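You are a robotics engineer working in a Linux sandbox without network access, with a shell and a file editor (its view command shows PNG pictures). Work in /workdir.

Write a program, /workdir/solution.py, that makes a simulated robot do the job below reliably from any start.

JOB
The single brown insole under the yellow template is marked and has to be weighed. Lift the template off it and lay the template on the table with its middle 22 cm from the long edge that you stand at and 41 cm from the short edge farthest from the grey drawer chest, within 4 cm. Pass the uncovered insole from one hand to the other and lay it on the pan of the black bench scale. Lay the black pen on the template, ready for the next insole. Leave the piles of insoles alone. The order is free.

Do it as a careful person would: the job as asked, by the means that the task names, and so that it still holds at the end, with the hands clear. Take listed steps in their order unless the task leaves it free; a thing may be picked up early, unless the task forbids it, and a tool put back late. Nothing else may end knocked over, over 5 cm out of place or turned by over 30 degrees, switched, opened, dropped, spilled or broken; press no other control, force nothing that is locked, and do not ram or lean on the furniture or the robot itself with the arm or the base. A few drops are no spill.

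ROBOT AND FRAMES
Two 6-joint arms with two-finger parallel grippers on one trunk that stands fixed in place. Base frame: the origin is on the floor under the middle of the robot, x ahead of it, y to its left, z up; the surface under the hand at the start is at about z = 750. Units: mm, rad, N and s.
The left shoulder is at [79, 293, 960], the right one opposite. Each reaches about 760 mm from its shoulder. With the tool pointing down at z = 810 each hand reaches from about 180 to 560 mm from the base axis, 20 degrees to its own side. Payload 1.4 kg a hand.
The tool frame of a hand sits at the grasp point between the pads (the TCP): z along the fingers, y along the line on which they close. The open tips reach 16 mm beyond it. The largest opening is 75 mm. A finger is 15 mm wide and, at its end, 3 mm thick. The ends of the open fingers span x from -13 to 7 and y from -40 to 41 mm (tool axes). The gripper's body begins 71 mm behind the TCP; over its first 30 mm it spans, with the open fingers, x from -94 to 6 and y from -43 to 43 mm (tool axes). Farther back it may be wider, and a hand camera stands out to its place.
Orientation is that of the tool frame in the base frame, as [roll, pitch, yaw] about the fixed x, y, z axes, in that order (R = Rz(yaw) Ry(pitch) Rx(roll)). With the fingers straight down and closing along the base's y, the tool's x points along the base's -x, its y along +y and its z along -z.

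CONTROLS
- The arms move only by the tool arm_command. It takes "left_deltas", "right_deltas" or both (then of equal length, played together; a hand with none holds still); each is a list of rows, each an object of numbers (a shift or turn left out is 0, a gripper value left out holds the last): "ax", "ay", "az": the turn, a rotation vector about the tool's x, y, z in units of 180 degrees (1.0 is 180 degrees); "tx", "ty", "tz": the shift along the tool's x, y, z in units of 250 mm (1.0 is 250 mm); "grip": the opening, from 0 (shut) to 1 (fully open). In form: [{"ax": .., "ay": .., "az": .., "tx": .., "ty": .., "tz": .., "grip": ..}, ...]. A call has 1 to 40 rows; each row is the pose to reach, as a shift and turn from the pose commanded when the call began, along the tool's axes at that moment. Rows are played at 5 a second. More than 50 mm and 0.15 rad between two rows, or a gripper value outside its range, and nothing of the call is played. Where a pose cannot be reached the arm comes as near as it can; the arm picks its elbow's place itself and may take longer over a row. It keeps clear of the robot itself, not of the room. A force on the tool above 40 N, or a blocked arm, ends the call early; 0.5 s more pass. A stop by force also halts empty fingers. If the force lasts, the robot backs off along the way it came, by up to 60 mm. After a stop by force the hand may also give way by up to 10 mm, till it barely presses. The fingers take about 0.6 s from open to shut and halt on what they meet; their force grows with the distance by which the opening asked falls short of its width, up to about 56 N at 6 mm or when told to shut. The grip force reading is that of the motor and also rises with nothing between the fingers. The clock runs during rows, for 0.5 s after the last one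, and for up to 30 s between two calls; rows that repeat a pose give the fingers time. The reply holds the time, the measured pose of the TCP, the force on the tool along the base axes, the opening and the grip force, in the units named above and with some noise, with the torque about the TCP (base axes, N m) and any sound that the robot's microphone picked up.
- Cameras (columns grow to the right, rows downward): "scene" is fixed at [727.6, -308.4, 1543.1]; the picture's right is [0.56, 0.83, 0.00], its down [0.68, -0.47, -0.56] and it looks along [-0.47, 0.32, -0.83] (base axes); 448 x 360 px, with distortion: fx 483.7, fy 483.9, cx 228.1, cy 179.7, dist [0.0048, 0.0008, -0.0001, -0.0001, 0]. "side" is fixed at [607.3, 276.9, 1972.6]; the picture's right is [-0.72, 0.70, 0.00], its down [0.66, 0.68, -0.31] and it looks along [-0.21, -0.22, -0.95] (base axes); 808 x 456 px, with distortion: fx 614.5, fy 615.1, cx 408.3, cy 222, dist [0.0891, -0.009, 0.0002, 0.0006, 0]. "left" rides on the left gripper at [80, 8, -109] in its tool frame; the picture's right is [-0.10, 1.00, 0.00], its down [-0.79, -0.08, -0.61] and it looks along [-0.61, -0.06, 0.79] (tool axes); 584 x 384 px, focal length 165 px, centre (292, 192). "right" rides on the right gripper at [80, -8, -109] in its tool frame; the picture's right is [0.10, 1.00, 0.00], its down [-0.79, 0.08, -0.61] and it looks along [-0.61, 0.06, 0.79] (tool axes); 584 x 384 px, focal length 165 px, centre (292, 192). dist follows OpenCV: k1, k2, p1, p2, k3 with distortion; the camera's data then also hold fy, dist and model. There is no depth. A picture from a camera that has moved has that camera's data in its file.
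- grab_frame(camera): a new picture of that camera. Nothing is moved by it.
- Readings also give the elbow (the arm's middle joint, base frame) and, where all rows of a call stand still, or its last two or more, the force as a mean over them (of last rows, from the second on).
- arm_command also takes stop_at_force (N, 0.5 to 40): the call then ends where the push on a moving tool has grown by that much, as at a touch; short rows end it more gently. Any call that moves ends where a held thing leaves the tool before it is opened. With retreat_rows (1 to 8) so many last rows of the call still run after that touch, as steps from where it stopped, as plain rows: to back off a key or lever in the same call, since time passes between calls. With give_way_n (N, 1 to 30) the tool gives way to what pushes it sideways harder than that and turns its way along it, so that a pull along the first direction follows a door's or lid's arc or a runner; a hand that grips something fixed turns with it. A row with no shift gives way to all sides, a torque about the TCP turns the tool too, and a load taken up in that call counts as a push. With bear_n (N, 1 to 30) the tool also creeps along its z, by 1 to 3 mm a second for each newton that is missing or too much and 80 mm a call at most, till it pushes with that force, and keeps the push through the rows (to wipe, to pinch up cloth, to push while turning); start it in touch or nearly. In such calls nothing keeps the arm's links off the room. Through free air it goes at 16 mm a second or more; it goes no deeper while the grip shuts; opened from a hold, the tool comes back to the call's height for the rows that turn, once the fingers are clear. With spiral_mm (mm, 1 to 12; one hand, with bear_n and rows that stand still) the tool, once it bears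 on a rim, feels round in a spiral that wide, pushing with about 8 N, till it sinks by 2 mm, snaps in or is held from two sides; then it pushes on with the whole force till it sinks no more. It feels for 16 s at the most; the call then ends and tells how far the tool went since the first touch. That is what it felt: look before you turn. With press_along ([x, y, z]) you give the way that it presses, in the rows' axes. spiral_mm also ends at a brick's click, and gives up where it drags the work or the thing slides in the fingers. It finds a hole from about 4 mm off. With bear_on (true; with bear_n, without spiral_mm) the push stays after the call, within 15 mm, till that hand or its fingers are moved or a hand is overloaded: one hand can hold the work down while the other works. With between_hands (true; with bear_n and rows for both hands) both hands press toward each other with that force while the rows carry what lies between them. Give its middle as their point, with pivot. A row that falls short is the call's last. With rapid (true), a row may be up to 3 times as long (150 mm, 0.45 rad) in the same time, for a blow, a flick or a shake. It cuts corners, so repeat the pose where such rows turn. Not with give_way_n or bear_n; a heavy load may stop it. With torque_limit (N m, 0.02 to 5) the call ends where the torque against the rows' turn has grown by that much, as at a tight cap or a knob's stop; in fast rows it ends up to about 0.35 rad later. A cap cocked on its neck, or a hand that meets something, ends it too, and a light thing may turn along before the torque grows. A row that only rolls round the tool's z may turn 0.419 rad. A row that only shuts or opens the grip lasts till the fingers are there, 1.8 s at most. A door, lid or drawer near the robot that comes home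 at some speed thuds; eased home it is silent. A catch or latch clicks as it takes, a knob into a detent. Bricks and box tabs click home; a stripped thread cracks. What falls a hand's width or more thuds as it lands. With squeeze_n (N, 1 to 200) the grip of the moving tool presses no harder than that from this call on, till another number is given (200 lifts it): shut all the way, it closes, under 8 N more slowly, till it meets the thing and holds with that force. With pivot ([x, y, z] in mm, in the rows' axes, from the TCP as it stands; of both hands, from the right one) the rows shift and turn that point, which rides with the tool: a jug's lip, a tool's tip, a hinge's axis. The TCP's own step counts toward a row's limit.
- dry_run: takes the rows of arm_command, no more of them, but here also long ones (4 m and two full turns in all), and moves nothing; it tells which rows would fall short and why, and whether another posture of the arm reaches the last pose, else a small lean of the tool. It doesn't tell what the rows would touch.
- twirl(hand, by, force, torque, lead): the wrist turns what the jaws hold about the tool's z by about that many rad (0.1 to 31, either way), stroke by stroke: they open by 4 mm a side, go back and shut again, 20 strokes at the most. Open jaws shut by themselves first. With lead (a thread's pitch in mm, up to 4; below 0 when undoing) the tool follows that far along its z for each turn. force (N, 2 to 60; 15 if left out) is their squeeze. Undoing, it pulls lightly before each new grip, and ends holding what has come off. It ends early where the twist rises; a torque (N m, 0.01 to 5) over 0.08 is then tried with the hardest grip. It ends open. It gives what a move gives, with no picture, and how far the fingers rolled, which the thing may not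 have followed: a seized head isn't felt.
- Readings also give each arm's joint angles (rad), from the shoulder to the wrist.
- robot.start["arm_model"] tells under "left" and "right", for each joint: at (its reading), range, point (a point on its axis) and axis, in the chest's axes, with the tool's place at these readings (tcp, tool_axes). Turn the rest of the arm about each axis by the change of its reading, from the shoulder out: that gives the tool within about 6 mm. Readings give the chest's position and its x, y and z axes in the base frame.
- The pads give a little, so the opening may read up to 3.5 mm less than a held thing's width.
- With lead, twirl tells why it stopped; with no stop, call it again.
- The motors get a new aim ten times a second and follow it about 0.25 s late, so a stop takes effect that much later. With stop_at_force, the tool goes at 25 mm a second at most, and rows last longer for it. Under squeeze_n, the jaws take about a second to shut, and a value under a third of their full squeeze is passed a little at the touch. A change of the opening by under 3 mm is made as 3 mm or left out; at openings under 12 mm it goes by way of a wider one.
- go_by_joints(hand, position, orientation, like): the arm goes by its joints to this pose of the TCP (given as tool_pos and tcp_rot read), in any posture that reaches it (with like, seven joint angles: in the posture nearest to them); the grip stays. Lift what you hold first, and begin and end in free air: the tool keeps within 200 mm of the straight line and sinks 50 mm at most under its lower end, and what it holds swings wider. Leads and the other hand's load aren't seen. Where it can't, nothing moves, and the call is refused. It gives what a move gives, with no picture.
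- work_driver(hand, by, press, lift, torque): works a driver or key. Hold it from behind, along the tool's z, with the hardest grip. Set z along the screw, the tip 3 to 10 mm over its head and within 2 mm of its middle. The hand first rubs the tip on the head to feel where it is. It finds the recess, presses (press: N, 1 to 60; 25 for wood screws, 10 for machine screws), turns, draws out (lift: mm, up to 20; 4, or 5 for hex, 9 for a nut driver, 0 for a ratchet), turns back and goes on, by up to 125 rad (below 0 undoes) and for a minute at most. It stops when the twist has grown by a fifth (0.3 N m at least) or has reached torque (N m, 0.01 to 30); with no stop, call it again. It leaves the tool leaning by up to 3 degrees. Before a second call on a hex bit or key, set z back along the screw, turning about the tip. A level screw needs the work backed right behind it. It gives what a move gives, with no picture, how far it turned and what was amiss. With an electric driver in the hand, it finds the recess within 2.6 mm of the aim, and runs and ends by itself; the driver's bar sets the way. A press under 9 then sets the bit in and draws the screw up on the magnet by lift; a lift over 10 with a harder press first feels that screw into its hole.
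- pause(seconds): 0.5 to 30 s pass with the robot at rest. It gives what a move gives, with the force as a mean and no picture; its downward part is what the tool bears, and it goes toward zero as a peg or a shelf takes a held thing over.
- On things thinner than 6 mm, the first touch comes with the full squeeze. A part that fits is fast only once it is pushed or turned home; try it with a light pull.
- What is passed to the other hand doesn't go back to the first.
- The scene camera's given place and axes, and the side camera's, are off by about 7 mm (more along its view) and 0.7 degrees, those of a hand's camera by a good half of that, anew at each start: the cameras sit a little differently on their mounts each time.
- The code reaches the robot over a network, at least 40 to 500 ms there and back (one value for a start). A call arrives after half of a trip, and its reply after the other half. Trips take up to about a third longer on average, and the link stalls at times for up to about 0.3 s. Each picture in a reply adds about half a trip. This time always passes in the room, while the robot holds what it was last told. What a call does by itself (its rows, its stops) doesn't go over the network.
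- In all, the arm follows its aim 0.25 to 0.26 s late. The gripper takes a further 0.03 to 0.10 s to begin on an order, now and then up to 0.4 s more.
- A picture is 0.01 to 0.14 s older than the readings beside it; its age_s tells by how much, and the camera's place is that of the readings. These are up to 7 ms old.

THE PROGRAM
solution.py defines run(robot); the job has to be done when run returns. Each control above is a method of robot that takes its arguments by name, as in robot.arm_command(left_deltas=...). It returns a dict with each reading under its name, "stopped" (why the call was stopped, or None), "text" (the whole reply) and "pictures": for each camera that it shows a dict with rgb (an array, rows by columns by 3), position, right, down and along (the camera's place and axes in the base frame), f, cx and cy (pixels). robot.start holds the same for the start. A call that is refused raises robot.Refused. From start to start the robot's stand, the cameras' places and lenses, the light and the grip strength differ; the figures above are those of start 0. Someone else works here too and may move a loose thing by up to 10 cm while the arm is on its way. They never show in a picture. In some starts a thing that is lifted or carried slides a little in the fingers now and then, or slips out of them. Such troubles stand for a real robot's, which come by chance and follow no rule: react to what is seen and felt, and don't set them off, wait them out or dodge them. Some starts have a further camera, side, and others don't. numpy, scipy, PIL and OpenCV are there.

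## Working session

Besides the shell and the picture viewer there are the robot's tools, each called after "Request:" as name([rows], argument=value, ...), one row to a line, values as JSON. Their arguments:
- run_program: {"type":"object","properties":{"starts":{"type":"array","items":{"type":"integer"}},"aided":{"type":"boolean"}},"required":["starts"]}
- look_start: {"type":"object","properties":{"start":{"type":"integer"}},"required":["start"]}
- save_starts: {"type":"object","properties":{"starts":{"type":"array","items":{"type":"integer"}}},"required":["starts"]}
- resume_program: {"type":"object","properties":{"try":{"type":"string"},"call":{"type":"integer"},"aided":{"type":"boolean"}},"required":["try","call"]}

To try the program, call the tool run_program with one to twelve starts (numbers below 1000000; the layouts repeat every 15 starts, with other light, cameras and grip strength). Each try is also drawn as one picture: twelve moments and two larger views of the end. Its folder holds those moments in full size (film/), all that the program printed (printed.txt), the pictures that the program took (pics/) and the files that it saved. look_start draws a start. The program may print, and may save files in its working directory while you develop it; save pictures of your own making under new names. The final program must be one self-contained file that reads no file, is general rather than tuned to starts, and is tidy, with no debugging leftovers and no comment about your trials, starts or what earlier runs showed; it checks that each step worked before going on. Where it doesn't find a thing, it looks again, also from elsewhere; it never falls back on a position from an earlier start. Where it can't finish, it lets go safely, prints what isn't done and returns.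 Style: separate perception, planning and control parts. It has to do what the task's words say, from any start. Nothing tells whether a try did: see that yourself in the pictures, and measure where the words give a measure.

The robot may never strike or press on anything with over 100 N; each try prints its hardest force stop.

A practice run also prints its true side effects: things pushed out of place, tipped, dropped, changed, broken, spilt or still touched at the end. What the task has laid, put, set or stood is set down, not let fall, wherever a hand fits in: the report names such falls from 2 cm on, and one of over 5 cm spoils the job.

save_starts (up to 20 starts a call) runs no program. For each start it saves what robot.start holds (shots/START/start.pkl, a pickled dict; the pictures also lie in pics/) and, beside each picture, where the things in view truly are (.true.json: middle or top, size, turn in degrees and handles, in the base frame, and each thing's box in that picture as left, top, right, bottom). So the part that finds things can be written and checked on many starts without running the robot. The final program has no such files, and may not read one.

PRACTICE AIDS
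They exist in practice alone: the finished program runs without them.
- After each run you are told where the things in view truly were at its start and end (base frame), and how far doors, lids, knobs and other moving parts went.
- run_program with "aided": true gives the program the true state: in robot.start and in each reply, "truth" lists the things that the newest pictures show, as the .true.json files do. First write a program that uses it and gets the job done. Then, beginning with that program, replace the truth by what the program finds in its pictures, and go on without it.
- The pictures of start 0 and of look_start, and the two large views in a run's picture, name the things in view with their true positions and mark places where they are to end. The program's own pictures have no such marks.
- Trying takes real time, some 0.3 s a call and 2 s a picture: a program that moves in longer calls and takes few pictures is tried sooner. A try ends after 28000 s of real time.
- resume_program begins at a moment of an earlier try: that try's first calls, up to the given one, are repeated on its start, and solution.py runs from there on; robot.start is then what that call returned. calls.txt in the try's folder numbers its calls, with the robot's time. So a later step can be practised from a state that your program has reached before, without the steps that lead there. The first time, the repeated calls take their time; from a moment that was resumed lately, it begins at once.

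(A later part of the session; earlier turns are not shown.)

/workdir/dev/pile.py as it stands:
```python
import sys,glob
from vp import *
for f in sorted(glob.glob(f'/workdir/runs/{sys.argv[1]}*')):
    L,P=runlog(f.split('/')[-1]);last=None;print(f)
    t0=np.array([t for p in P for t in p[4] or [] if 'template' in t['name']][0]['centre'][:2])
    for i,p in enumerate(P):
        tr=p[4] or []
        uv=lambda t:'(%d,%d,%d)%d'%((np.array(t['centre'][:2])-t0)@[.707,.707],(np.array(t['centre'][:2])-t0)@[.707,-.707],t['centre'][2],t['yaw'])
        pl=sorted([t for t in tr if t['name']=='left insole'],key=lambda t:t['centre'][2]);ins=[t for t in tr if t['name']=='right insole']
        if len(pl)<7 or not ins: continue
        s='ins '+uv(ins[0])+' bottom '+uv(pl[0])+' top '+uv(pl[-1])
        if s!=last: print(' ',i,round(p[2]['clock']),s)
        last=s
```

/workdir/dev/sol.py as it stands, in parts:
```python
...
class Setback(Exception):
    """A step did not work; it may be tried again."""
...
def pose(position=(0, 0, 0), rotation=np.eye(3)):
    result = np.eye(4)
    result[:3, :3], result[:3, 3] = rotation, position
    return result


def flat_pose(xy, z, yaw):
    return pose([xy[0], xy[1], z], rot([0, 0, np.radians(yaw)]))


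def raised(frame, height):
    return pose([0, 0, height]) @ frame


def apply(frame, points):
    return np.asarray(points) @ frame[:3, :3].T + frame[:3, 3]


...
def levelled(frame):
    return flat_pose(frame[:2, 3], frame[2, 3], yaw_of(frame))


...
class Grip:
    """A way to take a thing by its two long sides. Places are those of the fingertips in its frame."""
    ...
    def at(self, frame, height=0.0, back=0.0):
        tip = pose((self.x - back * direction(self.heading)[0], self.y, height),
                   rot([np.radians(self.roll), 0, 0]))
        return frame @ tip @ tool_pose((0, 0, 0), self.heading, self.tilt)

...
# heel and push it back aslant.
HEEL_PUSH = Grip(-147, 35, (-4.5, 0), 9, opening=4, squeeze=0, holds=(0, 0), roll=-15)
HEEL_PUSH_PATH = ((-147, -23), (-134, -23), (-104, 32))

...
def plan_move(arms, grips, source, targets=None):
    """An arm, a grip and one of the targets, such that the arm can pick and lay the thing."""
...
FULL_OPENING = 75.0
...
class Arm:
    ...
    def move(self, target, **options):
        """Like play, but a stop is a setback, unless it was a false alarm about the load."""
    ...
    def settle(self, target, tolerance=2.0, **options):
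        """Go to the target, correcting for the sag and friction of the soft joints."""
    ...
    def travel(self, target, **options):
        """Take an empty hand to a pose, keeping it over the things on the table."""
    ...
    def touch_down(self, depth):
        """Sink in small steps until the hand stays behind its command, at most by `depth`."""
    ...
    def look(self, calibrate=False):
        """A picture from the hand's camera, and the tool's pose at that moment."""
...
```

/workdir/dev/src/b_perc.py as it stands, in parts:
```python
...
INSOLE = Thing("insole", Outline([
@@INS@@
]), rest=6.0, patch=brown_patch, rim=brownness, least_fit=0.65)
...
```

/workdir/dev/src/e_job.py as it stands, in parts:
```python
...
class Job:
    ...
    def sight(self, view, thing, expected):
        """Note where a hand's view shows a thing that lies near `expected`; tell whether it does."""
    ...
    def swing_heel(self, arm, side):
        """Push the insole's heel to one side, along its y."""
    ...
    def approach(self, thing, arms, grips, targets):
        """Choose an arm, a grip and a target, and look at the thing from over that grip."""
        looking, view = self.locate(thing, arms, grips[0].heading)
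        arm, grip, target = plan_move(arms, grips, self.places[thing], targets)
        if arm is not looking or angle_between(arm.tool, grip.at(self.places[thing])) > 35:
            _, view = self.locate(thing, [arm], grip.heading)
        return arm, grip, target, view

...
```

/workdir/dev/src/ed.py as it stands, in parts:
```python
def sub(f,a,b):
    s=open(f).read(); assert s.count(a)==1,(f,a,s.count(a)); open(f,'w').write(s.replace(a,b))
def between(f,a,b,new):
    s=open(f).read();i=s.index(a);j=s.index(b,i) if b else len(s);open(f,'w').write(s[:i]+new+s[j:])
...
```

```bash
cd /workdir/dev/src; cat e_job.py; cat build.py z_dbg.py x_under.py
```

```text
# ======================================================================================
# The job
# ======================================================================================

WORK_AREA = np.array([450.0, 0.0]), 400.0       # middle and radius of what the hands can get at
CAMERA_TRUST = {"left": 1.0, "side": 0.6, "scene": 0.1}
TRIES = 8
TASKS = {
    TEMPLATE: "laying the template at its place on the table",
    INSOLE: "passing the insole from hand to hand onto the scale",
    PEN: "laying the pen on the template",
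}


class Job:
    def __init__(self, robot):
        self.link = Link(robot)
        self.left, self.right = self.arms = Arm(self.link, "left"), Arm(self.link, "right")
        self.fixed_cameras = [name for name in ("side", "scene") if name in robot.start["pictures"]]
        self.fixed_views = {}   # their latest views
        self.places = {}        # where a hand's camera last saw each thing
        self.goal = self.pan = None
        self.passed = False     # whether the insole has changed hands
        self.laid = set()       # the things that have been laid, and not been found amiss since
        self.tries = dict.fromkeys(TASKS, 0)

    # ---- looking

    def look_from(self, arms, xy, headings, **where):
        """Take one of the hands to a lookout; return its arm and its view."""
        arm, lookout = plan_lookout(arms, np.asarray(xy), headings, **where)
        for other in self.arms:
            if other is not arm:
                other.park()
        arm.travel(lookout, opening=FULL_OPENING)
        return arm, arm.look(calibrate=True)[0]

    def surveys(self):
        """Groups of views of the work area: the fixed cameras', then the hands' from several places."""
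        for arm in self.arms:
            arm.park()
        self.fixed_views = {name: self.link.view(name) for name in self.fixed_cameras}
        yield self.fixed_views.values()
        for arm, xy in ((self.left, (470, 120)), (self.right, (420, -80)), (self.left, (560, 220)),
                        (self.right, (380, -220)), (self.left, (560, 20))):
            yield [self.look_from([arm], xy, (-30, 0), z=TABLE_Z + 200)[1]]

    def candidates(self, thing):
        """Poses where a thing may lie, the likeliest first."""
        if thing in self.places:
            yield self.places[thing]
        offered = []
        for views in self.surveys():
            found = [one for view in views for one in search(view, thing, *WORK_AREA, TABLE_Z + thing.rest)]
            for one in sorted(found, key=lambda one: -one.quality)[:4]:
                if all(apart(one.pose, other) > 50 for other in offered):
                    offered.append(one.pose)
                    yield one.pose

    def sight(self, view, thing, expected):
        """Note where a hand's view shows a thing that lies near `expected`; tell whether it does."""
        on_scale = thing is not SCALE and self.pan is not None and apart(expected, self.pan) < 100
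        z = (PAN_Z if on_scale else TABLE_Z) + thing.rest
        found = identify(view, thing, expected, z, self.places.get(thing))
        if found:
            self.places[thing] = levelled(found.pose) if thing.slender else found.pose
        return found is not None

    def locate(self, thing, arms, turn=0.0):
        """Find a thing with a hand's camera, by choice looking along it turned by `turn`.
        Return that arm and its view."""
        for expected in self.candidates(thing):
            for again in (True, False):
                headings = yaw_of(expected) + turn + np.array([0, 180, 90, -90])
                try:
                    arm, view = self.look_from(arms, expected[:2, 3], headings)
                except OutOfReach:
                    break
                if not self.sight(view, thing, expected):
                    break
                found = self.places[thing]
                askew = abs(direction(yaw_of(found) - yaw_of(expected))[1])
                if not again or (apart(found, expected) < 45 and askew < 0.35):
                    return arm, view
                expected = found
        raise Setback(f"the {thing.name} is not to be seen")

    def follow(self, arm, thing, width=1.0):
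        """Refit a thing that the hand is closing in on; return the fingertips' place in its frame."""
        view, tool = arm.look()
        last = self.places[thing]
        now = fit(view, thing, last, width)
        if now.quality < GOOD_FIT or apart(now.pose, last) > 25:
            raise Setback(f"the {thing.name} has moved")
        self.places[thing] = levelled(now.pose) if thing.slender else now.pose
        return apply(inv(self.places[thing]) @ tool, TIP)

    def inspect_load(self, arm):
        """See how the held thing sits in the fingers now; return the view."""
        arm.check_load()
        load = arm.load
        view, tool = arm.look()
        width = min(arm.reading("opening") / load.grip.soft_width, 1) if load.grip.soft_width else 1.0
        now = fit(view, load.thing, tool @ load.in_hand, width)
        if now.quality > GOOD_FIT:
            load.in_hand, load.width = inv(tool) @ now.pose, now.width
        self.places[load.thing] = tool @ load.in_hand
        return view

    def measure_table(self):
        """Work out the template's place from the table's edges, each seen twice if possible."""
        self.locate(TEMPLATE, [self.left])
        template = self.places[TEMPLATE]
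        fronts, sides = [], []

        def note(rim, camera):
            front = long_edge(rim)
            if front:
                fronts.append((front, CAMERA_TRUST[camera]))
            side = short_edge(rim, front or agreeing(fronts)[0][0], template[:2, 3]) if fronts else None
            if side:
                sides.append((side, CAMERA_TRUST[camera]))

        for camera, view in self.fixed_views.items():
            note(table_rim(view), camera)
        ahead = bearing(fronts[0][0].normal) if fronts else yaw_of(template)
        for aside, back in ((70, 95), (130, 95), (40, 160), (100, 200)):
            xy = template[:2, 3] + aside * direction(ahead + 90)
            _, view = self.look_from([self.left], xy, (ahead, ahead + 20), back=back, z=TABLE_Z + 170)
            z = level_by(view, self.places[TEMPLATE]) if self.sight(view, TEMPLATE, template) else TABLE_Z
            note(table_rim(view, z), "left")
            if min(weight_of(agreeing(fronts)), weight_of(agreeing(sides))) >= 2 * CAMERA_TRUST["left"]:
                break
        if not (fronts and sides):
            raise Setback("the table's corner is not to be seen")
        self.goal = template_goal(agreeing(fronts), agreeing(sides))
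        self.places[INSOLE] = levelled(template) @ INSOLE_UNDER_TEMPLATE

    def find_pan(self):
        _, view = self.locate(SCALE, [self.right], 90)
        self.pan = pan_of(view, self.places[SCALE])

    def calibrate(self, arm):
        """Show the fingers to their camera against the bare table."""
        for shift in (0, 50, -50):
            if arm.mount.quality < 0.8:
                xy = apply(self.goal, [shift - 70, -30, 0])[:2]
                self.look_from([arm], xy, (0, -30, 30), back=0, z=TABLE_Z + 85)

    # ---- handling

    def line_up(self, arm, thing, grip, heights, slope=0.0, width=1.0):
        """Bring the open fingers down over the thing in stages, looking at each."""
        for height in (*heights, heights[-1], heights[-1]):
            last = height == heights[-1]
            arm.settle(grip.at(self.places[thing], height, slope * (height - heights[-1])),
                       1.2 if last else 3.0, opening=grip.opening)
            for other in self.arms:
                other.check_load()
            tip = self.follow(arm, thing, width)
            if last and abs(tip[1] - grip.y) < grip.slack / 3 and abs(tip[2] - height) < 3:
                break
        return tip

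    def reach_down(self, arm, thing, grip):
        """Lower the fingers on a lying thing until they touch; return their place in its frame."""
        top, place = grip.heights[1], self.places[thing]
        if angle_between(arm.tool, grip.at(place)) > 35:
            arm.travel(grip.at(place, 100))
        tip = self.line_up(arm, thing, grip, (top + 40, top + 14, top + 6))
        arm.touch_down(tip[2] - grip.heights[0])
        return self.follow(arm, thing)

    def seize(self, arm, thing, grip, tip, haven):
        """Shut the fingers on a thing that they stand astride of."""
        if abs(tip[1] - grip.y) > grip.slack or tip[2] > grip.heights[1]:
            raise Setback(f"the fingers are not astride the {thing.name}")
        place = self.places[thing]
        in_hand = inv(arm.tool) @ place
        if not arm.close(grip):
            raise Setback(f"the fingers missed the {thing.name}")
        lean = rotvec((inv(levelled(place)) @ place)[:3, :3])
        arm.load = Load(thing, grip, in_hand, rot(np.clip(lean, -0.07, 0.07)), haven)

    def swing_heel(self, arm, side):
        """Push the insole's heel to one side, along its y."""
        pushes = [replace(HEEL_PUSH, y=side * HEEL_PUSH.y, roll=side * HEEL_PUSH.roll, tilt=tilt)
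                  for tilt in (12, 20, 28, 36)]
        push = plan_move([arm], pushes, self.places[INSOLE])[1]
        arm.travel(push.at(self.places[INSOLE], 70), opening=push.opening)
        tip = self.line_up(arm, INSOLE, push, (40, 16))
        arm.touch_down(tip[2] - push.heights[0])
        place, down = levelled(self.places[INSOLE]), raised(arm.tool, 1)
        for x, y in HEEL_PUSH_PATH:
            arm.move(pose(place[:3, :2] @ ((x, side * y) - tip[:2])) @ down, step=6)
        arm.move(pose(place[:3, :3] @ (-20, 0, 70)) @ arm.tool, step=20)
        self.places[INSOLE] = place @ flat_pose((25, 12 * side), 0, -16 * side)

    def approach(self, thing, arms, grips, targets):
        """Choose an arm, a grip and a target, and look at the thing from over that grip."""
        looking, view = self.locate(thing, arms, grips[0].heading)
        arm, grip, target = plan_move(arms, grips, self.places[thing], targets)
        if arm is not looking or angle_between(arm.tool, grip.at(self.places[thing])) > 35:
            _, view = self.locate(thing, [arm], grip.heading)
        return arm, grip, target, view

    def lift(self, arm, thing, grip, aside=0.0):
        """Take a lying thing and lift it, after drawing it aside along its y."""
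        tip = self.reach_down(arm, thing, grip)
        place = levelled(self.places[thing])
        self.seize(arm, thing, grip, tip, place @ pose([0, aside, 0]))
        if aside:
            arm.rise(8)
            arm.move(pose(aside * place[:3, 1]) @ arm.commanded, step=8)
        arm.settle(raised(arm.tool, CARRY - 8 * bool(aside)), 6, step=12)
        self.inspect_load(arm)

    def pick(self, thing, grips, targets):
        """Lift a thing with a grip that also serves one of the targets; return the arm and that target."""
        arm, grip, target, _ = self.approach(thing, self.arms, grips, targets)
        self.lift(arm, thing, grip)
        return arm, target

    def pick_insole(self, arm, grips, targets=None):
        """Lift the insole, first getting it clear of whatever it has come to lie against."""
        for swings_left in (2, 1, 0):
            _, grip, _, view = self.approach(INSOLE, [arm], grips, targets)
            cramped = cramped_finger(view, grip.at(self.places[INSOLE], -INSOLE.rest), grip.opening)
            if not (cramped and swings_left):
                break
            self.swing_heel(arm, -cramped * direction(grip.heading)[0])
        self.lift(arm, INSOLE, grip, -70 * overhung_side(view, self.places[INSOLE]))

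    def carry(self, arm, target):
        """Take the load to a pose in the air, and return the hand's view from there."""
        for _ in range(3):
            wanted = arm.load.tool_for(target)
            if angle_between(wanted, arm.load.grip.at(target)) > 18:
                raise Setback(f"the {arm.load.thing.name} hangs askew")
            if wanted[2, 3] > arm.tool[2, 3] + 8:
                arm.settle(raised(arm.tool, wanted[2, 3] - arm.tool[2, 3]), 5)
            arm.settle(wanted, 4, step=25)
            view = self.inspect_load(arm)
            again = arm.load.tool_for(target)
            if norm(again[:3, 3] - wanted[:3, 3]) < 6 and angle_between(again, wanted) < 3:
                break
        return view

    def set_down(self, arm, target):
        """Lower the load until it rests, let go and draw the hand up."""
        load = arm.load
        arm.settle(load.tool_for(raised(target, 16)), 2.5, step=15)
        if not arm.touch_down(45):
            raise Setback(f"there is nothing under the {load.thing.name}")
        self.places[load.thing] = arm.tool @ load.in_hand
        arm.move(raised(arm.commanded, 4))
        arm.open(load.grip.opening + 4)
        arm.rise(70, step=20)

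    def hand_over(self):
        """Pass the insole from the left hand, which holds its heel, to the right hand."""
        giver, taker, grip = self.left, self.right, TAKING_GRIP
        self.carry(giver, plan_handover(giver, taker, self.goal, giver.load.haven[2, 3] + CARRY))
        place = self.places[INSOLE]
        taker.travel(grip.at(levelled(place), 100, 50), opening=FULL_OPENING)
        giver.check_load()
        seen = identify(taker.look()[0], HELD_INSOLE, place, place[2, 3], radius=60, width=giver.load.width)
        if seen is None:
            raise Setback("the right hand does not see the insole in the left")
        self.places[INSOLE] = seen.pose
        tip = self.line_up(taker, INSOLE, grip, (45, 14, np.mean(grip.heights)), 0.5, seen.width)
        self.seize(taker, INSOLE, grip, tip, plan_lay(taker, grip, pan_targets(self.pan)))
        self.passed = True
        giver.open(FULL_OPENING)
        giver.move(giver.tool @ pose([0, 0, -80]), step=20)
        giver.park()
        self.inspect_load(taker)

    def recover(self):
        """Put down what the hands hold, and lift them clear."""
        for arm in sorted(self.arms, key=lambda arm: (arm.load is not None, arm is self.right)):
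            try:
                if arm.load is not None:
                    arm.settle(arm.load.tool_for(raised(arm.load.haven, 30)), 6, step=20)
                    self.set_down(arm, arm.load.haven)
            except Setback as setback:
                print(f"Setback in putting down: {setback}.")
            try:
                if arm.load is not None or arm.tip[2] < TRAVEL_Z - 25:
                    arm.open(max(arm.reading("opening") + 20, 44))
                    arm.rise(max(TRAVEL_Z - arm.tip[2], 20), step=20)
                if any(other.load for other in self.arms):
                    arm.park()
            except Setback as setback:
                print(f"Setback in drawing back: {setback}.")

    # ---- the steps and their checks

    def lay_template(self):
        if self.goal is None:
            self.measure_table()
        grips = TEMPLATE_GRIP.variants((35, 42)) + [TEMPLATE_END_GRIP, replace(TEMPLATE_END_GRIP, tilt=42)]
        arm, target = self.pick(TEMPLATE, grips, turned(self.goal, (0, 10, 20, -10)))
        self.carry(arm, raised(target, CARRY))
        self.set_down(arm, target)

    def check_template(self):
        self.locate(TEMPLATE, self.arms)
        if apart(self.places[TEMPLATE], self.goal) > 22:
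            raise Setback("the template lies off its place")

    def lay_insole(self):
        if self.pan is None:
            self.find_pan()
            self.calibrate(self.right)
        if self.passed:
            self.pick_insole(self.right, WAIST_GRIP.variants((30, 38, 15)), pan_targets(self.pan))
        else:
            self.pick_insole(self.left, [HEEL_GRIP])
            self.hand_over()
        target = plan_lay(self.right, self.right.load.grip, pan_targets(self.pan))
        self.carry(self.right, raised(target, 30))
        self.set_down(self.right, target)

    def check_insole(self):
        _, view = self.locate(INSOLE, [self.right], 180)
        if self.sight(view, SCALE, self.places[SCALE]):
            self.pan = pan_of(view, self.places[SCALE])
        else:
            self.find_pan()
        if apart(self.places[INSOLE], self.pan) > 35:
            raise Setback("the insole lies off the pan")

    def lay_pen(self):
        template = levelled(self.places[TEMPLATE])
        grip = PEN_GRIP if self.tries[PEN] < 3 else replace(NARROW_PEN_GRIP, x=15 * (self.tries[PEN] % 3 - 1))
        arm, target = self.pick(PEN, grip.variants((30, 38)), pen_targets(template))
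        view = self.carry(arm, raised(target, CARRY - 5))
        if not self.sight(view, TEMPLATE, self.places[TEMPLATE]):
            raise Setback("the template is not to be seen")
        self.set_down(arm, levelled(self.places[TEMPLATE]) @ inv(template) @ target)
        self.link.pause(2.0)

    def check_pen(self):
        _, view = self.locate(TEMPLATE, self.arms)
        template = self.places[TEMPLATE]
        for pen in search(view.within(template), PEN, (10, 0), 70, 2 + PEN.rest):
            if abs(pen.pose[1, 3]) < 17 and fit(view, PEN, template @ pen.pose).quality > PEN.least_fit:
                self.places[PEN] = levelled(template @ pen.pose)
                return
        raise Setback("the pen does not lie on the template")

    def see_to(self, thing, lay, check):
        """Lay a thing unless it has been laid, and check it; try again after a setback."""
        while thing in self.laid or self.tries[thing] < TRIES:
            try:
                if thing not in self.laid:
                    self.tries[thing] += 1
                    lay()
                check()
                self.laid.add(thing)
                return
            except Setback as setback:
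                print(f"Setback in {TASKS[thing]}: {setback}.")
                self.laid.discard(thing)
                self.recover()

    def work(self):
        """Go through the steps until a whole round of them finds nothing left to do."""
        while True:
            before = dict(self.tries)
            self.see_to(TEMPLATE, self.lay_template, self.check_template)
            if TEMPLATE in self.laid:
                self.see_to(INSOLE, self.lay_insole, self.check_insole)
                self.see_to(PEN, self.lay_pen, self.check_pen)
            if self.tries == before:
                return

    def finish(self):
        """Leave the hands empty and clear, and say how things stand."""
        self.recover()
        for arm in self.arms:
            try:
                arm.park()
            except Setback as setback:
                print(f"Setback in drawing back: {setback}.")
        for thing, task in TASKS.items():
            print("Done:" if thing in self.laid else "NOT done:", task)


def run(robot):
    job = Job(robot)
    try:
        job.work()
    finally:
        job.finish()
import sys,os
d=os.path.dirname(os.path.abspath(__file__))
parts=[p for p in ('a_head.py','b_perc.py','c_plan.py','d_ctrl.py','e_job.py') if os.path.exists(f'{d}/{p}')]
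s=''.join(open(f'{d}/{p}').read() for p in parts)
s=s.replace('@@TPL@@',open(d+'/tpl.txt').read()).replace('@@INS@@',open(d+'/ins.txt').read()).rstrip()+'\n'
open(d+'/../sol.py','w').write(s)
if len(sys.argv)>1:
    for x in sys.argv[1:]:
        if x!='clean': s+='\n\n'+open(f'{d}/{x}').read()
    open('/workdir/solution.py','w').write(s)
import pickle as _pk, traceback as _tb
np.set_printoptions(precision=1,suppress=True,linewidth=200)
_LOG=[];_TXT=[];_J=[None];_PICS=[]
def _w(*a): _TXT.append('%6.1f '%_J[0].link.readings['clock']+' '.join(str(x) for x in a))
def _d(M): return '%s %s'%(M[:3,3],np.degrees(Rotation.from_matrix(M[:3,:3]).as_euler('xyz')))
def _wrap(name,f):
    g=globals()[name]
    def h(*a,**k):
        r=g(*a,**k);f(r,*a,**k);return r
    globals()[name]=h
def _wrapm(c,name,f,pre=False):
    g=getattr(c,name)
    def h(*a,**k):
        if pre: f(*a,**k);return g(*a,**k)
        r=g(*a,**k);f(r,*a,**k);return r
    setattr(c,name,h)
def _fit(r,v,t,g,*a,**k): _w('  fit',getattr(v,'n',''),t.name,'%.2f w%.2f'%(r.quality,r.width),_d(r.pose));_LOG.append(('fit',v.n,t.name,v.camera.copy(),g,r.pose,r.quality,r.width))
_wrap('fit',_fit)
_wrap('search',lambda r,v,t,*a,**k:_w('  search',v.n,t.name,*['%.2f %s %d;'%(x.quality,x.pose[:2,3],round(yaw_of(x.pose))) for x in r]))
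_wrap('fit_mount',lambda r,v,n,o:_w('  mount %.2f'%r.quality,r.pose[:3,3]-n[:3,3]))
_wrap('long_edge',lambda r,*a:_w('  long',r and '%s %.1f %.0f'%(r.point,bearing(r.normal),r.length)))
_wrap('short_edge',lambda r,*a:_w('  short',r and '%s %.1f %.0f'%(r.point,bearing(r.normal),r.length)))
_wrap('fuller_side',lambda r,*a:_w('crowd %.2f %.2f'%tuple(a),r))
_wrap('template_goal',lambda r,*a:_w('goal',_d(r)))
_wrap('plan_handover',lambda r,*a:_w('spot',_d(r)))
_wrap('plan_move',lambda r,*a:_w('plan',r[0].side,r[1].x,r[1].heading,r[1].tilt,_d(r[2])))
def _view(self,camera):
    r=self.robot.grab_frame(camera=camera);v=View(r['pictures'][camera]);v.n=len(_PICS);p=dict(r['pictures'][camera])
    _PICS.append((camera,p,{k:x for k,x in self.readings.items() if k not in('pictures','text','truth','arm_model')},[a.mount.pose for a in _J[0].arms],r.get('truth')));return v
Link.view=_view
def _play(r,s,t,*a,**k): _w('    mv',s.side[0],s.tip,'err',s.tool[:3,3]-t[:3,3],'F',np.array(s.reading('force')),'o',s.reading('opening'),s.reading('grasp_force'),(r or '')[:70],'OOR' if 'out of reach' in s.link.readings['text'] else '',[l for l in s.link.readings['text'].split('\n') if 'sound' in l or 'clear' in l] or '')
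_wrapm(Arm,'play',_play)
_wrapm(Arm,'touch_down',lambda r,s,d:_w('touch',r,s.tip))
_wrapm(Job,'follow',lambda r,s,a,t,*x:_w(' follow',t.name,r))
_wrapm(Job,'inspect_load',lambda r,s,a:_w(' load',a.load.thing.name,_d(inv(a.load.in_hand)@inv(tool_pose((0,0,0),a.load.grip.heading,a.load.grip.tilt))),a.reading('opening'),a.reading('grasp_force')))
for _n in('measure_table','calibrate','pick','pick_insole','swing_heel','lift','carry','set_down','check_template','check_insole','check_pen','hand_over','recover','seize'): _wrapm(Job,_n,lambda *a,_n=_n,**k:_w('==',_n),True)
_wrapm(Job,'__init__',lambda r,s,*a:_J.__setitem__(0,s))
_print=print
def print(*a): _w('PRINT',*a);_print(*a)
_run=run
def run(robot):
    try: _run(robot)
    except Exception: _print(_tb.format_exc()[-900:])
    finally:
        open('trace.txt','w').write('\n'.join(_TXT)+'\n');_pk.dump((_LOG,_PICS),open('log.pkl','wb'))

_li=Job.lay_insole
_CASE={(501,98):[(95,15),(82,35),(88,25)],(537,134):[(75,15),(80,0),(62,40)]}
def _lay(self):
    if self.tries[INSOLE]==1:
        du,dv=_CASE.get(tuple(_T0[:2]))[_T0[2]%3]
        arm,view=self.locate(INSOLE,[self.left])
        old=self.places[INSOLE]
        g=Grip(8,-57,(-9,0),8,opening=70,squeeze=1,holds=(0,0),heading=90-6,tilt=20)
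        arm.travel(g.at(old,100),opening=70)
        tip=self.line_up(arm,INSOLE,g,(40,14));arm.touch_down(tip[2]+9)
        a,c,up=levelled(self.places[INSOLE])[:3,:3].T
        t=arm.tool
        arm.move(pose(14*c-2.5*up)@t,step=6);arm.move(pose((du+8)*c+dv*a-2.5*up)@t,step=6)
        arm.move(pose(70*up-20*c)@arm.tool)
        self.places[INSOLE]=old
        _w('SHOVED',du,dv)
    _li(self)
Job.lay_insole=_lay
_T0=[0,0]
_run2=run
def run(robot):
    _T0[:]=[t for t in robot.start['truth'] if 'template' in t['name']][0]['centre'][:2]+[int(robot.start['pictures']['scene']['position'][0]*10)]
    _run2(robot)
Job.lay_pen=Job.check_pen=lambda s:None
TRIES=3
Job.hand_over=lambda s:(s.recover(),_stop())
def _stop(): raise KeyError
_tb.format_exc=lambda:str(__import__('sys').exc_info()[:2])
```

```bash
cd /workdir/dev/src; cat ed.py; python3 - <<'E'
from ed import *
between(J,'    def swing_heel(self, arm, side):','    def approach(self','''    def swing_heel(self, arm, side):
        """Push the insole's heel to one side, along its y."""
        pushes = [replace(HEEL_PUSH, y=side * HEEL_PUSH.y, roll=side * HEEL_PUSH.roll, tilt=tilt)
                  for tilt in (12, 20, 28, 36)]
        push = plan_move([arm], pushes, self.places[INSOLE])[1]
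        arm.travel(push.at(levelled(self.places[INSOLE]), 65), opening=FULL_OPENING)
        self.sight(arm.look()[0], INSOLE, self.places[INSOLE])
        place = levelled(self.places[INSOLE])
        arm.settle(push.at(place, 18), 2.5, opening=push.opening)
        if not arm.touch_down(45):
            raise Setback("the table beside the insole is not to be felt")
        down = raised(arm.tool, 1)
        start = apply(inv(place), arm.tip)[:2]
        for x, y in HEEL_PUSH_PATH:
            arm.move(pose(place[:3, :2] @ ((x, side * y) - start)) @ down, step=6)
        arm.move(pose(place[:3, :3] @ (-20, 0, 70)) @ arm.tool, step=20)
        self.places[INSOLE] = place @ flat_pose((25, 12 * side), 0, -16 * side)

''')
sub(C,'HEEL_PUSH = Grip(-147, 35,','HEEL_PUSH = Grip(-135, 42,')
sub(C,'HEEL_PUSH_PATH = ((-147, -23),','HEEL_PUSH_PATH = ((-148, 30), (-148, -23),')
E
sed -n '/def swing_heel/,/def approach/p' e_job.py; cat ins.txt | head -30; python3 build.py z_dbg.py x_under.py
```

```text
def sub(f,a,b):
    s=open(f).read(); assert s.count(a)==1,(f,a,s.count(a)); open(f,'w').write(s.replace(a,b))
def between(f,a,b,new):
    s=open(f).read();i=s.index(a);j=s.index(b,i) if b else len(s);open(f,'w').write(s[:i]+new+s[j:])
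H,P,C,D,J,Z='a_head.py','b_perc.py','c_plan.py','d_ctrl.py','e_job.py','z_dbg.py'
    def swing_heel(self, arm, side):
        """Push the insole's heel to one side, along its y."""
        pushes = [replace(HEEL_PUSH, y=side * HEEL_PUSH.y, roll=side * HEEL_PUSH.roll, tilt=tilt)
                  for tilt in (12, 20, 28, 36)]
        push = plan_move([arm], pushes, self.places[INSOLE])[1]
        arm.travel(push.at(levelled(self.places[INSOLE]), 65), opening=FULL_OPENING)
        self.sight(arm.look()[0], INSOLE, self.places[INSOLE])
        place = levelled(self.places[INSOLE])
        arm.settle(push.at(place, 18), 2.5, opening=push.opening)
        if not arm.touch_down(45):
            raise Setback("the table beside the insole is not to be felt")
        down = raised(arm.tool, 1)
        start = apply(inv(place), arm.tip)[:2]
        for x, y in HEEL_PUSH_PATH:
            arm.move(pose(place[:3, :2] @ ((x, side * y) - start)) @ down, step=6)
        arm.move(pose(place[:3, :3] @ (-20, 0, 70)) @ arm.tool, step=20)
        self.places[INSOLE] = place @ flat_pose((25, 12 * side), 0, -16 * side)

    def approach(self, thing, arms, grips, targets):
    (-127, -1, 0.9, -1.1), (-125.7, -8.9, 1, -1.1), (-122.1, -16.7, 1.2, -0.9),
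    (-114.1, -25.3, 1.6, -0.4), (-100.9, -31, 2.3, 0.2), (-85.7, -33.5, 3.4, 1.4),
    (-65.5, -33.1, 4.7, 2.7), (-45.4, -32.9, 5.1, 3.1), (-25.2, -33.2, 3.9, 1.8),
    (-5, -35.3, 2.4, 0.4), (15, -39.9, 1, -1), (35.2, -44.6, 0.2, -1.8), (60.5, -45.7, -0.1, -2.1),
    (80.4, -42.3, -0.1, -2.1), (100.8, -34, 0, -2), (117.1, -21, 0.1, -1.9),
    (125.4, -6.6, 0.2, -1.9), (127, 5, 0.2, -1.8), (125.3, 12.9, 0.2, -1.8),
    (121.6, 21.1, 0.2, -1.9), (111.5, 31.8, 0.1, -2), (96.1, 40.5, 0, -2.1),
    (75.8, 45.6, -0.1, -2.1), (60.4, 45.7, -0.1, -2.1), (43, 44.3, 0, -2.1), (25, 37.5, 0.6, -1.4),
    (5.1, 28.7, 1.6, -0.4), (-15.1, 24.9, 3.2, 1.1), (-30.3, 25.1, 4.2, 2.2),
    (-49.5, 27.3, 5.1, 3), (-70.6, 29.9, 4.6, 2.5), (-90.7, 30.2, 3, 1), (-105.7, 27.5, 2, 0),
    (-117.9, 20, 1.4, -0.6), (-125, 9, 1, -1),
```

Request:
run_program(starts=[21,30,24,0,3,9], aided=true)

```text
start 21: the program ran to its end; ended at 183 s after 173 calls; force stops 0; side effects: none; picture: runs/021_start21/film.png
truly, at the start (base frame, mm): left marking template middle [501.0, 98.0, 759.0], turned -45.0 degrees; table marking spot top [481.0, -85.0, 750.0], turned -135.0 degrees; right insole middle [510.0, 99.0, 756.0], turned -45.0 degrees; bench scale pan top [380.0, -225.0, 768.0], turned -135.0 degrees; pen middle [305.0, -11.0, 755.0], turned -108.0 degrees; bench scale tare button middle [268.0, -190.0, 769.0], slid to -0.0 (shut 0.0, open 2.0); bench scale middle [368.0, -212.0, 759.0], turned -135.0 degrees; paper slip middle [541.0, -272.0, 751.0], its own corners [[532.0, -228.0, 750.0], [497.0, -264.0, 750.0], [549.0, -316.0, 750.0], [585.0, -281.0, 750.0]], 100% lying open; wedge insole middle [643.0, -206.0, 835.0], turned -148.0 degrees; wedge insole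 middle [636.0, -194.0, 812.0], turned -147.0 degrees; wedge insole middle [645.0, -217.0, 842.0], turned -148.0 degrees; wedge insole middle [642.0, -209.0, 828.0], turned -145.0 degrees; wedge insole middle [642.0, -198.0, 820.0], turned -146.0 degrees; wedge insole middle [632.0, -182.0, 790.0], turned -145.0 degrees; marked left insole middle [273.0, -479.0, 805.0], turned 136.0 degrees; wedge insole middle [638.0, -186.0, 797.0], turned -146.0 degrees
truly, at the end (base frame, mm): left marking template middle [467.0, -47.0, 755.0], turned -45.0 degrees; table marking spot top [481.0, -85.0, 750.0], turned -135.0 degrees; right insole middle [527.0, 73.0, 756.0], turned -54.0 degrees; bench scale pan top [380.0, -225.0, 768.0], turned -135.0 degrees; pen middle [305.0, -11.0, 755.0], turned -108.0 degrees; marked left insole middle [275.0, -495.0, 824.0], turned 131.0 degrees; marked left insole middle [273.0, -489.0, 818.0], turned 132.0 degrees; marked left insole middle [279.0, -492.0, 812.0], turned 132.0 degrees; marked left insole middle [273.0, -479.0, 805.0], turned 136.0 degrees; marked left insole middle [285.0, -487.0, 799.0], turned 135.0 degrees; marked left insole middle [283.0, -482.0, 793.0], turned 136.0 degrees; marked left insole middle [292.0, -486.0, 787.0], turned 138.0 degrees; marked left insole middle [300.0, -485.0, 781.0], turned 138.0 degrees; marked left insole middle [294.0, -482.0, 775.0], turned 136.0 degrees; marked left insole middle [288.0, -467.0, 768.0], turned 137.0 degrees; marked left insole middle [300.0, -476.0, 761.0], turned 142.0 degrees
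truly, parts that move: bench scale tare button slides from 0 (shut) to 2 (open) mm: -0 at the start, -0 to -0 on the way, -0 at the end
Done: laying the template at its place on the table
NOT done: passing the insole from hand to hand onto the scale
NOT done: laying the pen on the template
(<class 'KeyError'>, KeyError())

start 30: the program ran to its end; ended at 138 s after 140 calls; force stops 0; side effects: none; picture: runs/021_start30/film.png
truly, at the start (base frame, mm): left marking template middle [501.0, 98.0, 759.0], turned -45.0 degrees; table marking spot top [481.0, -85.0, 750.0], turned -135.0 degrees; right insole middle [510.0, 99.0, 756.0], turned -45.0 degrees; bench scale pan top [380.0, -225.0, 768.0], turned -135.0 degrees; pen middle [305.0, -11.0, 755.0], turned -108.0 degrees; bench scale middle [368.0, -212.0, 759.0], turned -135.0 degrees; bench scale tare button middle [268.0, -190.0, 769.0], slid to -0.0 (shut 0.0, open 2.0); paper slip middle [541.0, -272.0, 751.0], its own corners [[532.0, -228.0, 750.0], [497.0, -264.0, 750.0], [549.0, -316.0, 750.0], [585.0, -281.0, 750.0]], 100% lying open; wedge insole middle [645.0, -217.0, 842.0], turned -148.0 degrees; wedge insole middle [643.0, -206.0, 835.0], turned -148.0 degrees; wedge insole middle [642.0, -209.0, 828.0], turned -145.0 degrees; wedge insole middle [636.0, -194.0, 812.0], turned -147.0 degrees; wedge insole middle [653.0, -229.0, 849.0], turned -150.0 degrees; wedge insole middle [642.0, -198.0, 820.0], turned -146.0 degrees; wedge insole middle [663.0, -246.0, 864.0], turned -152.0 degrees; wedge insole middle [640.0, -194.0, 805.0], turned -143.0 degrees
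truly, at the end (base frame, mm): left marking template middle [469.0, -44.0, 755.0], turned -45.0 degrees; table marking spot top [481.0, -85.0, 750.0], turned -135.0 degrees; right insole middle [596.0, 69.0, 756.0], turned -34.0 degrees; bench scale pan top [380.0, -225.0, 768.0], turned -135.0 degrees; pen middle [305.0, -11.0, 755.0], turned -108.0 degrees; marked left insole middle [275.0, -495.0, 824.0], turned 131.0 degrees; marked left insole middle [273.0, -489.0, 818.0], turned 132.0 degrees; marked left insole middle [279.0, -492.0, 812.0], turned 132.0 degrees; marked left insole middle [273.0, -479.0, 805.0], turned 136.0 degrees; marked left insole middle [285.0, -487.0, 799.0], turned 135.0 degrees; marked left insole middle [283.0, -482.0, 793.0], turned 136.0 degrees; marked left insole middle [292.0, -486.0, 787.0], turned 138.0 degrees; marked left insole middle [300.0, -485.0, 781.0], turned 138.0 degrees; marked left insole middle [294.0, -482.0, 775.0], turned 136.0 degrees; marked left insole middle [288.0, -467.0, 768.0], turned 137.0 degrees; marked left insole middle [300.0, -476.0, 761.0], turned 142.0 degrees
truly, parts that move: bench scale tare button slides from 0 (shut) to 2 (open) mm: -0 at the start, -0 to -0 on the way, -0 at the end
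Setback in passing the insole from hand to hand onto the scale: the insole has moved.
Done: laying the template at its place on the table
NOT done: passing the insole from hand to hand onto the scale
NOT done: laying the pen on the template
(<class 'KeyError'>, KeyError())

start 24: the program ran to its end; ended at 212 s after 157 calls; force stops 0; side effects: none; picture: runs/021_start24/film.png
truly, at the start (base frame, mm): left marking template middle [537.0, 134.0, 759.0], turned -45.0 degrees; table marking spot top [516.0, -49.0, 750.0], turned -135.0 degrees; right insole middle [545.0, 135.0, 756.0], turned -45.0 degrees; bench scale pan top [416.0, -189.0, 768.0], turned -135.0 degrees; pen middle [341.0, 24.0, 755.0], turned -108.0 degrees; bench scale tare button middle [303.0, -155.0, 769.0], slid to -0.0 (shut 0.0, open 2.0); bench scale middle [403.0, -177.0, 759.0], turned -135.0 degrees; marked left insole middle [308.0, -443.0, 805.0], turned 136.0 degrees; marked left insole middle [309.0, -454.0, 818.0], turned 132.0 degrees; marked left insole middle [311.0, -460.0, 824.0], turned 131.0 degrees; marked left insole middle [314.0, -457.0, 812.0], turned 132.0 degrees; marked left insole middle [319.0, -447.0, 793.0], turned 136.0 degrees; marked left insole middle [321.0, -452.0, 799.0], turned 135.0 degrees; marked left insole middle [324.0, -432.0, 768.0], turned 137.0 degrees; marked left insole middle [327.0, -450.0, 787.0], turned 138.0 degrees; marked left insole middle [335.0, -449.0, 781.0], turned 138.0 degrees
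truly, at the end (base frame, mm): left marking template middle [511.0, -10.0, 755.0], turned -45.0 degrees; table marking spot top [516.0, -49.0, 750.0], turned -135.0 degrees; right insole middle [573.0, 91.0, 756.0], turned -39.0 degrees; bench scale pan top [416.0, -189.0, 768.0], turned -135.0 degrees; pen middle [341.0, 24.0, 755.0], turned -108.0 degrees; marked left insole middle [311.0, -460.0, 824.0], turned 131.0 degrees; marked left insole middle [309.0, -454.0, 818.0], turned 132.0 degrees; marked left insole middle [314.0, -457.0, 812.0], turned 132.0 degrees; marked left insole middle [308.0, -443.0, 805.0], turned 136.0 degrees; marked left insole middle [321.0, -452.0, 799.0], turned 135.0 degrees; marked left insole middle [319.0, -447.0, 793.0], turned 136.0 degrees; marked left insole middle [327.0, -450.0, 787.0], turned 138.0 degrees; marked left insole middle [335.0, -449.0, 781.0], turned 138.0 degrees; marked left insole middle [330.0, -446.0, 775.0], turned 136.0 degrees; marked left insole middle [324.0, -432.0, 768.0], turned 137.0 degrees; marked left insole middle [336.0, -441.0, 761.0], turned 142.0 degrees
truly, parts that move: bench scale tare button slides from 0 (shut) to 2 (open) mm: -0 at the start, -0 to -0 on the way, -0 at the end
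Done: laying the template at its place on the table
NOT done: passing the insole from hand to hand onto the scale
NOT done: laying the pen on the template
(<class 'KeyError'>, KeyError())

start 0: the program ran to its end; ended at 133 s after 134 calls; force stops 0; side effects: none; picture: runs/021_start0/film.png
truly, at the start (base frame, mm): left marking template middle [501.0, 98.0, 759.0], turned -45.0 degrees; table marking spot top [481.0, -85.0, 750.0], turned -135.0 degrees; right insole middle [510.0, 99.0, 756.0], turned -45.0 degrees; bench scale pan top [380.0, -225.0, 768.0], turned -135.0 degrees; pen middle [305.0, -11.0, 755.0], turned -108.0 degrees; bench scale tare button middle [268.0, -190.0, 769.0], slid to -0.0 (shut 0.0, open 2.0); left insole middle [611.0, 197.0, 791.0], turned -45.0 degrees; left insole middle [608.0, 202.0, 785.0], turned -45.0 degrees; bench scale middle [368.0, -212.0, 759.0], turned -135.0 degrees; left insole middle [619.0, 214.0, 780.0], turned -47.0 degrees; left insole middle [624.0, 230.0, 774.0], turned -49.0 degrees; left insole middle [629.0, 243.0, 767.0], turned -51.0 degrees; left insole middle [633.0, 253.0, 761.0], turned -51.0 degrees; left insole middle [636.0, 262.0, 755.0], turned -52.0 degrees; paper slip middle [541.0, -272.0, 751.0], its own corners [[532.0, -228.0, 750.0], [497.0, -264.0, 750.0], [549.0, -316.0, 750.0], [585.0, -281.0, 750.0]], 100% lying open; marked left insole middle [273.0, -479.0, 805.0], turned 136.0 degrees
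truly, at the end (base frame, mm): left marking template middle [466.0, -39.0, 755.0], turned -45.0 degrees; table marking spot top [481.0, -85.0, 750.0], turned -135.0 degrees; right insole middle [549.0, 47.0, 756.0], turned -33.0 degrees; bench scale pan top [380.0, -225.0, 768.0], turned -135.0 degrees; pen middle [305.0, -11.0, 755.0], turned -108.0 degrees; marked left insole middle [275.0, -495.0, 824.0], turned 131.0 degrees; marked left insole middle [273.0, -489.0, 818.0], turned 132.0 degrees; marked left insole middle [279.0, -492.0, 812.0], turned 132.0 degrees; marked left insole middle [273.0, -479.0, 805.0], turned 136.0 degrees; marked left insole middle [285.0, -487.0, 799.0], turned 135.0 degrees; marked left insole middle [283.0, -482.0, 793.0], turned 136.0 degrees; marked left insole middle [292.0, -486.0, 787.0], turned 138.0 degrees; marked left insole middle [300.0, -485.0, 781.0], turned 138.0 degrees; marked left insole middle [294.0, -482.0, 775.0], turned 136.0 degrees; marked left insole middle [288.0, -467.0, 768.0], turned 137.0 degrees; marked left insole middle [300.0, -476.0, 761.0], turned 142.0 degrees
truly, parts that move: bench scale tare button slides from 0 (shut) to 2 (open) mm: -0 at the start, -0 to -0 on the way, -0 at the end
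Setback in passing the insole from hand to hand onto the scale: the insole has moved.
Done: laying the template at its place on the table
NOT done: passing the insole from hand to hand onto the scale
NOT done: laying the pen on the template
(<class 'KeyError'>, KeyError())

start 3: the program ran to its end; ended at 200 s after 189 calls; force stops 0; side effects: none; picture: runs/021_start3/film.png
truly, at the start (base frame, mm): left marking template middle [537.0, 134.0, 759.0], turned -45.0 degrees; table marking spot top [516.0, -49.0, 750.0], turned -135.0 degrees; right insole middle [545.0, 135.0, 756.0], turned -45.0 degrees; bench scale pan top [416.0, -190.0, 768.0], turned -135.0 degrees; pen middle [341.0, 24.0, 755.0], turned -108.0 degrees; bench scale tare button middle [303.0, -155.0, 769.0], slid to -0.0 (shut 0.0, open 2.0); bench scale middle [403.0, -177.0, 759.0], turned -135.0 degrees; paper slip middle [576.0, -237.0, 751.0], its own corners [[568.0, -193.0, 750.0], [532.0, -228.0, 750.0], [585.0, -281.0, 750.0], [620.0, -245.0, 750.0]], 100% lying open; marked left insole middle [308.0, -444.0, 805.0], turned 136.0 degrees; marked left insole middle [308.0, -454.0, 818.0], turned 132.0 degrees; marked left insole middle [311.0, -460.0, 824.0], turned 131.0 degrees; marked left insole middle [314.0, -457.0, 812.0], turned 132.0 degrees; marked left insole middle [318.0, -447.0, 793.0], turned 136.0 degrees; marked left insole middle [324.0, -432.0, 768.0], turned 137.0 degrees; marked left insole middle [321.0, -452.0, 799.0], turned 135.0 degrees; marked left insole middle [327.0, -450.0, 787.0], turned 138.0 degrees
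truly, at the end (base frame, mm): left marking template middle [498.0, -17.0, 755.0], turned -46.0 degrees; table marking spot top [516.0, -49.0, 750.0], turned -135.0 degrees; right insole middle [580.0, 59.0, 756.0], turned -31.0 degrees; bench scale pan top [416.0, -190.0, 768.0], turned -135.0 degrees; pen middle [341.0, 24.0, 755.0], turned -108.0 degrees; marked left insole middle [311.0, -460.0, 824.0], turned 131.0 degrees; marked left insole middle [308.0, -454.0, 818.0], turned 132.0 degrees; marked left insole middle [314.0, -457.0, 812.0], turned 132.0 degrees; marked left insole middle [308.0, -444.0, 805.0], turned 136.0 degrees; marked left insole middle [321.0, -452.0, 799.0], turned 135.0 degrees; marked left insole middle [318.0, -447.0, 793.0], turned 136.0 degrees; marked left insole middle [327.0, -450.0, 787.0], turned 138.0 degrees; marked left insole middle [335.0, -449.0, 781.0], turned 138.0 degrees; marked left insole middle [330.0, -446.0, 775.0], turned 136.0 degrees; marked left insole middle [324.0, -432.0, 768.0], turned 137.0 degrees; marked left insole middle [335.0, -441.0, 761.0], turned 142.0 degrees
truly, parts that move: bench scale tare button slides from 0 (shut) to 2 (open) mm: -0 at the start, -0 to -0 on the way, -0 at the end
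Done: laying the template at its place on the table
NOT done: passing the insole from hand to hand onto the scale
NOT done: laying the pen on the template
(<class 'KeyError'>, KeyError())

start 9: the program ran to its end; ended at 222 s after 186 calls; force stops 0; side effects: none; picture: runs/021_start9/film.png
truly, at the start (base frame, mm): left marking template middle [537.0, 134.0, 759.0], turned -45.0 degrees; table marking spot top [516.0, -49.0, 750.0], turned -135.0 degrees; right insole middle [545.0, 135.0, 756.0], turned -45.0 degrees; bench scale pan top [416.0, -190.0, 768.0], turned -135.0 degrees; pen middle [341.0, 24.0, 755.0], turned -108.0 degrees; bench scale tare button middle [303.0, -155.0, 769.0], slid to -0.0 (shut 0.0, open 2.0); bench scale middle [403.0, -177.0, 759.0], turned -135.0 degrees; paper slip middle [576.0, -237.0, 751.0], its own corners [[568.0, -193.0, 750.0], [532.0, -228.0, 750.0], [585.0, -281.0, 750.0], [620.0, -245.0, 750.0]], 100% lying open; marked left insole middle [308.0, -444.0, 805.0], turned 136.0 degrees; marked left insole middle [308.0, -454.0, 818.0], turned 132.0 degrees; marked left insole middle [324.0, -432.0, 768.0], turned 137.0 degrees; marked left insole middle [318.0, -447.0, 793.0], turned 136.0 degrees; marked left insole middle [311.0, -460.0, 824.0], turned 131.0 degrees; marked left insole middle [321.0, -452.0, 799.0], turned 135.0 degrees; marked left insole middle [314.0, -457.0, 812.0], turned 132.0 degrees; marked left insole middle [327.0, -450.0, 787.0], turned 138.0 degrees
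truly, at the end (base frame, mm): left marking template middle [512.0, -10.0, 755.0], turned -46.0 degrees; table marking spot top [516.0, -49.0, 750.0], turned -135.0 degrees; right insole middle [540.0, 123.0, 756.0], turned -48.0 degrees; bench scale pan top [416.0, -190.0, 768.0], turned -135.0 degrees; pen middle [341.0, 24.0, 755.0], turned -108.0 degrees; marked left insole middle [311.0, -460.0, 824.0], turned 131.0 degrees; marked left insole middle [308.0, -454.0, 818.0], turned 132.0 degrees; marked left insole middle [314.0, -457.0, 812.0], turned 132.0 degrees; marked left insole middle [308.0, -444.0, 805.0], turned 136.0 degrees; marked left insole middle [321.0, -452.0, 799.0], turned 135.0 degrees; marked left insole middle [318.0, -447.0, 793.0], turned 136.0 degrees; marked left insole middle [327.0, -450.0, 787.0], turned 138.0 degrees; marked left insole middle [335.0, -449.0, 781.0], turned 138.0 degrees; marked left insole middle [330.0, -446.0, 775.0], turned 136.0 degrees; marked left insole middle [324.0, -432.0, 768.0], turned 137.0 degrees; marked left insole middle [335.0, -441.0, 761.0], turned 142.0 degrees
truly, parts that move: bench scale tare button slides from 0 (shut) to 2 (open) mm: -0 at the start, -0 to -0 on the way, -0 at the end
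Done: laying the template at its place on the table
NOT done: passing the insole from hand to hand onto the scale
NOT done: laying the pen on the template
(<class 'KeyError'>, KeyError())
```

```bash
cd /workdir; python3 dev/pile.py 021 | cut -c1-400 | head -80; for s in 21 30 24 0 3 9; do echo == $s; grep -E "SHOVED|crowd|== (swing|lift|hand)|PRINT Set|touch" runs/021_start$s/trace.txt | awk '/SHOVED/{f=1} f' | cut -c1-110; done
```

```text
/workdir/runs/021_start0
  4 12 ins (7,5,756)-45 bottom (211,-20,755)-52 top (147,7,791)-45
  9 24 ins (7,5,755)-45 bottom (211,-20,755)-52 top (147,7,791)-45
  10 28 ins (6,4,756)-45 bottom (211,-20,755)-52 top (147,7,791)-45
  19 66 ins (86,33,756)-47 bottom (211,-20,755)-52 top (147,7,791)-45
  21 95 ins (61,61,756)-32 bottom (211,-20,755)-52 top (147,7,791)-45
/workdir/runs/021_start21
  4 12 ins (7,5,756)-45 bottom (211,-20,755)-52 top (147,7,791)-45
  9 30 ins (7,5,755)-45 bottom (211,-20,755)-52 top (147,7,791)-45
  10 35 ins (7,4,756)-45 bottom (211,-20,755)-52 top (147,7,791)-45
  20 100 ins (84,31,756)-70 bottom (211,-20,755)-52 top (147,7,791)-45
  22 132 ins (65,48,756)-54 bottom (215,-12,756)-61 top (152,16,792)-72
  27 156 ins (-1,35,788)-53 bottom (215,-12,756)-61 top (152,16,792)-72
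/workdir/runs/021_start24
  9 37 ins (6,4,755)-45 bottom (210,-19,755)-52 top (146,7,791)-45
  20 116 ins (77,19,756)-53 bottom (210,-19,755)-52 top (146,7,791)-45
  22 152 ins (60,46,756)-37 bottom (210,-19,755)-52 top (147,8,791)-46
/workdir/runs/021_start3
  7 20 ins (6,4,756)-45 bottom (210,-19,755)-52 top (146,7,791)-45
  21 97 ins (72,19,756)-64 bottom (210,-19,755)-52 top (146,7,791)-45
  23 122 ins (53,41,756)-48 bottom (210,-19,755)-52 top (154,14,792)-51
  26 151 ins (43,66,756)-32 bottom (210,-19,755)-52 top (154,14,792)-51
/workdir/runs/021_start30
  4 11 ins (7,5,756)-45 bottom (211,-20,755)-52 top (147,7,791)-45
  9 25 ins (7,5,755)-45 bottom (211,-20,755)-52 top (147,7,791)-45
  10 29 ins (7,5,756)-45 bottom (211,-20,755)-52 top (147,7,791)-45
  19 69 ins (68,55,756)-47 bottom (211,-20,755)-52 top (147,7,791)-45
  22 99 ins (44,85,756)-33 bottom (211,-20,755)-52 top (147,7,791)-45
  26 118 ins (46,86,792)-33 bottom (211,-20,755)-52 top (147,7,791)-45
/workdir/runs/021_start9
  9 34 ins (6,4,755)-45 bottom (210,-19,755)-52 top (146,7,791)-45
  20 98 ins (60,12,756)-46 bottom (210,-19,755)-52 top (146,7,791)-45
== 21
  83.4 SHOVED 95 15
  99.5 crowd 0.39 0.00 1.0
  99.5 == swing_heel
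 119.8 touch True [504.9 250.1 751.8]
 131.8 crowd 0.00 0.00 0
 131.8 crowd 0.64 0.00 1.0
 131.8 == lift
 147.1 touch True [535.8 167.6 752.4]
 173.1 touch True [481.6 129.3 753.8]
== 30
== 24
  97.1 SHOVED 75 15
 116.3 crowd 0.59 0.00 1.0
 116.3 == swing_heel
 138.1 touch True [494.2 252.  752. ]
 152.2 crowd 0.01 0.00 0
 152.2 crowd 0.57 0.00 1.0
 152.2 == lift
 172.6 touch True [548.7 188.3 756.7]
 200.8 touch True [509.5 132.8 758.4]
== 0
== 3
  80.6 SHOVED 80 0
  97.0 crowd 0.59 0.00 1.0
  97.0 == swing_heel
 110.3 touch True [507.9 273.9 748.2]
 122.5 crowd 0.40 0.00 1.0
 122.5 == swing_heel
 135.9 touch True [486.6 215.  748.7]
 148.3 crowd 0.00 0.00 0
 148.3 crowd 0.20 0.00 1.0
 148.3 == lift
 169.7 touch True [553.2 155.7 746.5]
 190.1 touch True [520.2  96.1 746.6]
== 9
  81.1 SHOVED 62 40
  98.4 crowd 0.46 0.00 1.0
  98.4 == swing_heel
 120.5 touch True [471.2 231.9 751.4]
 133.6 crowd 0.49 0.00 1.0
 133.6 == swing_heel
 156.8 touch True [473.7 228.2 751.4]
 169.0 crowd 0.45 0.00 1.0
 169.0 crowd 0.49 0.00 1.0
 169.0 == lift
 185.4 touch True [535.4 222.4 755.5]
 211.9 touch True [486.7 175.  757.5]
```

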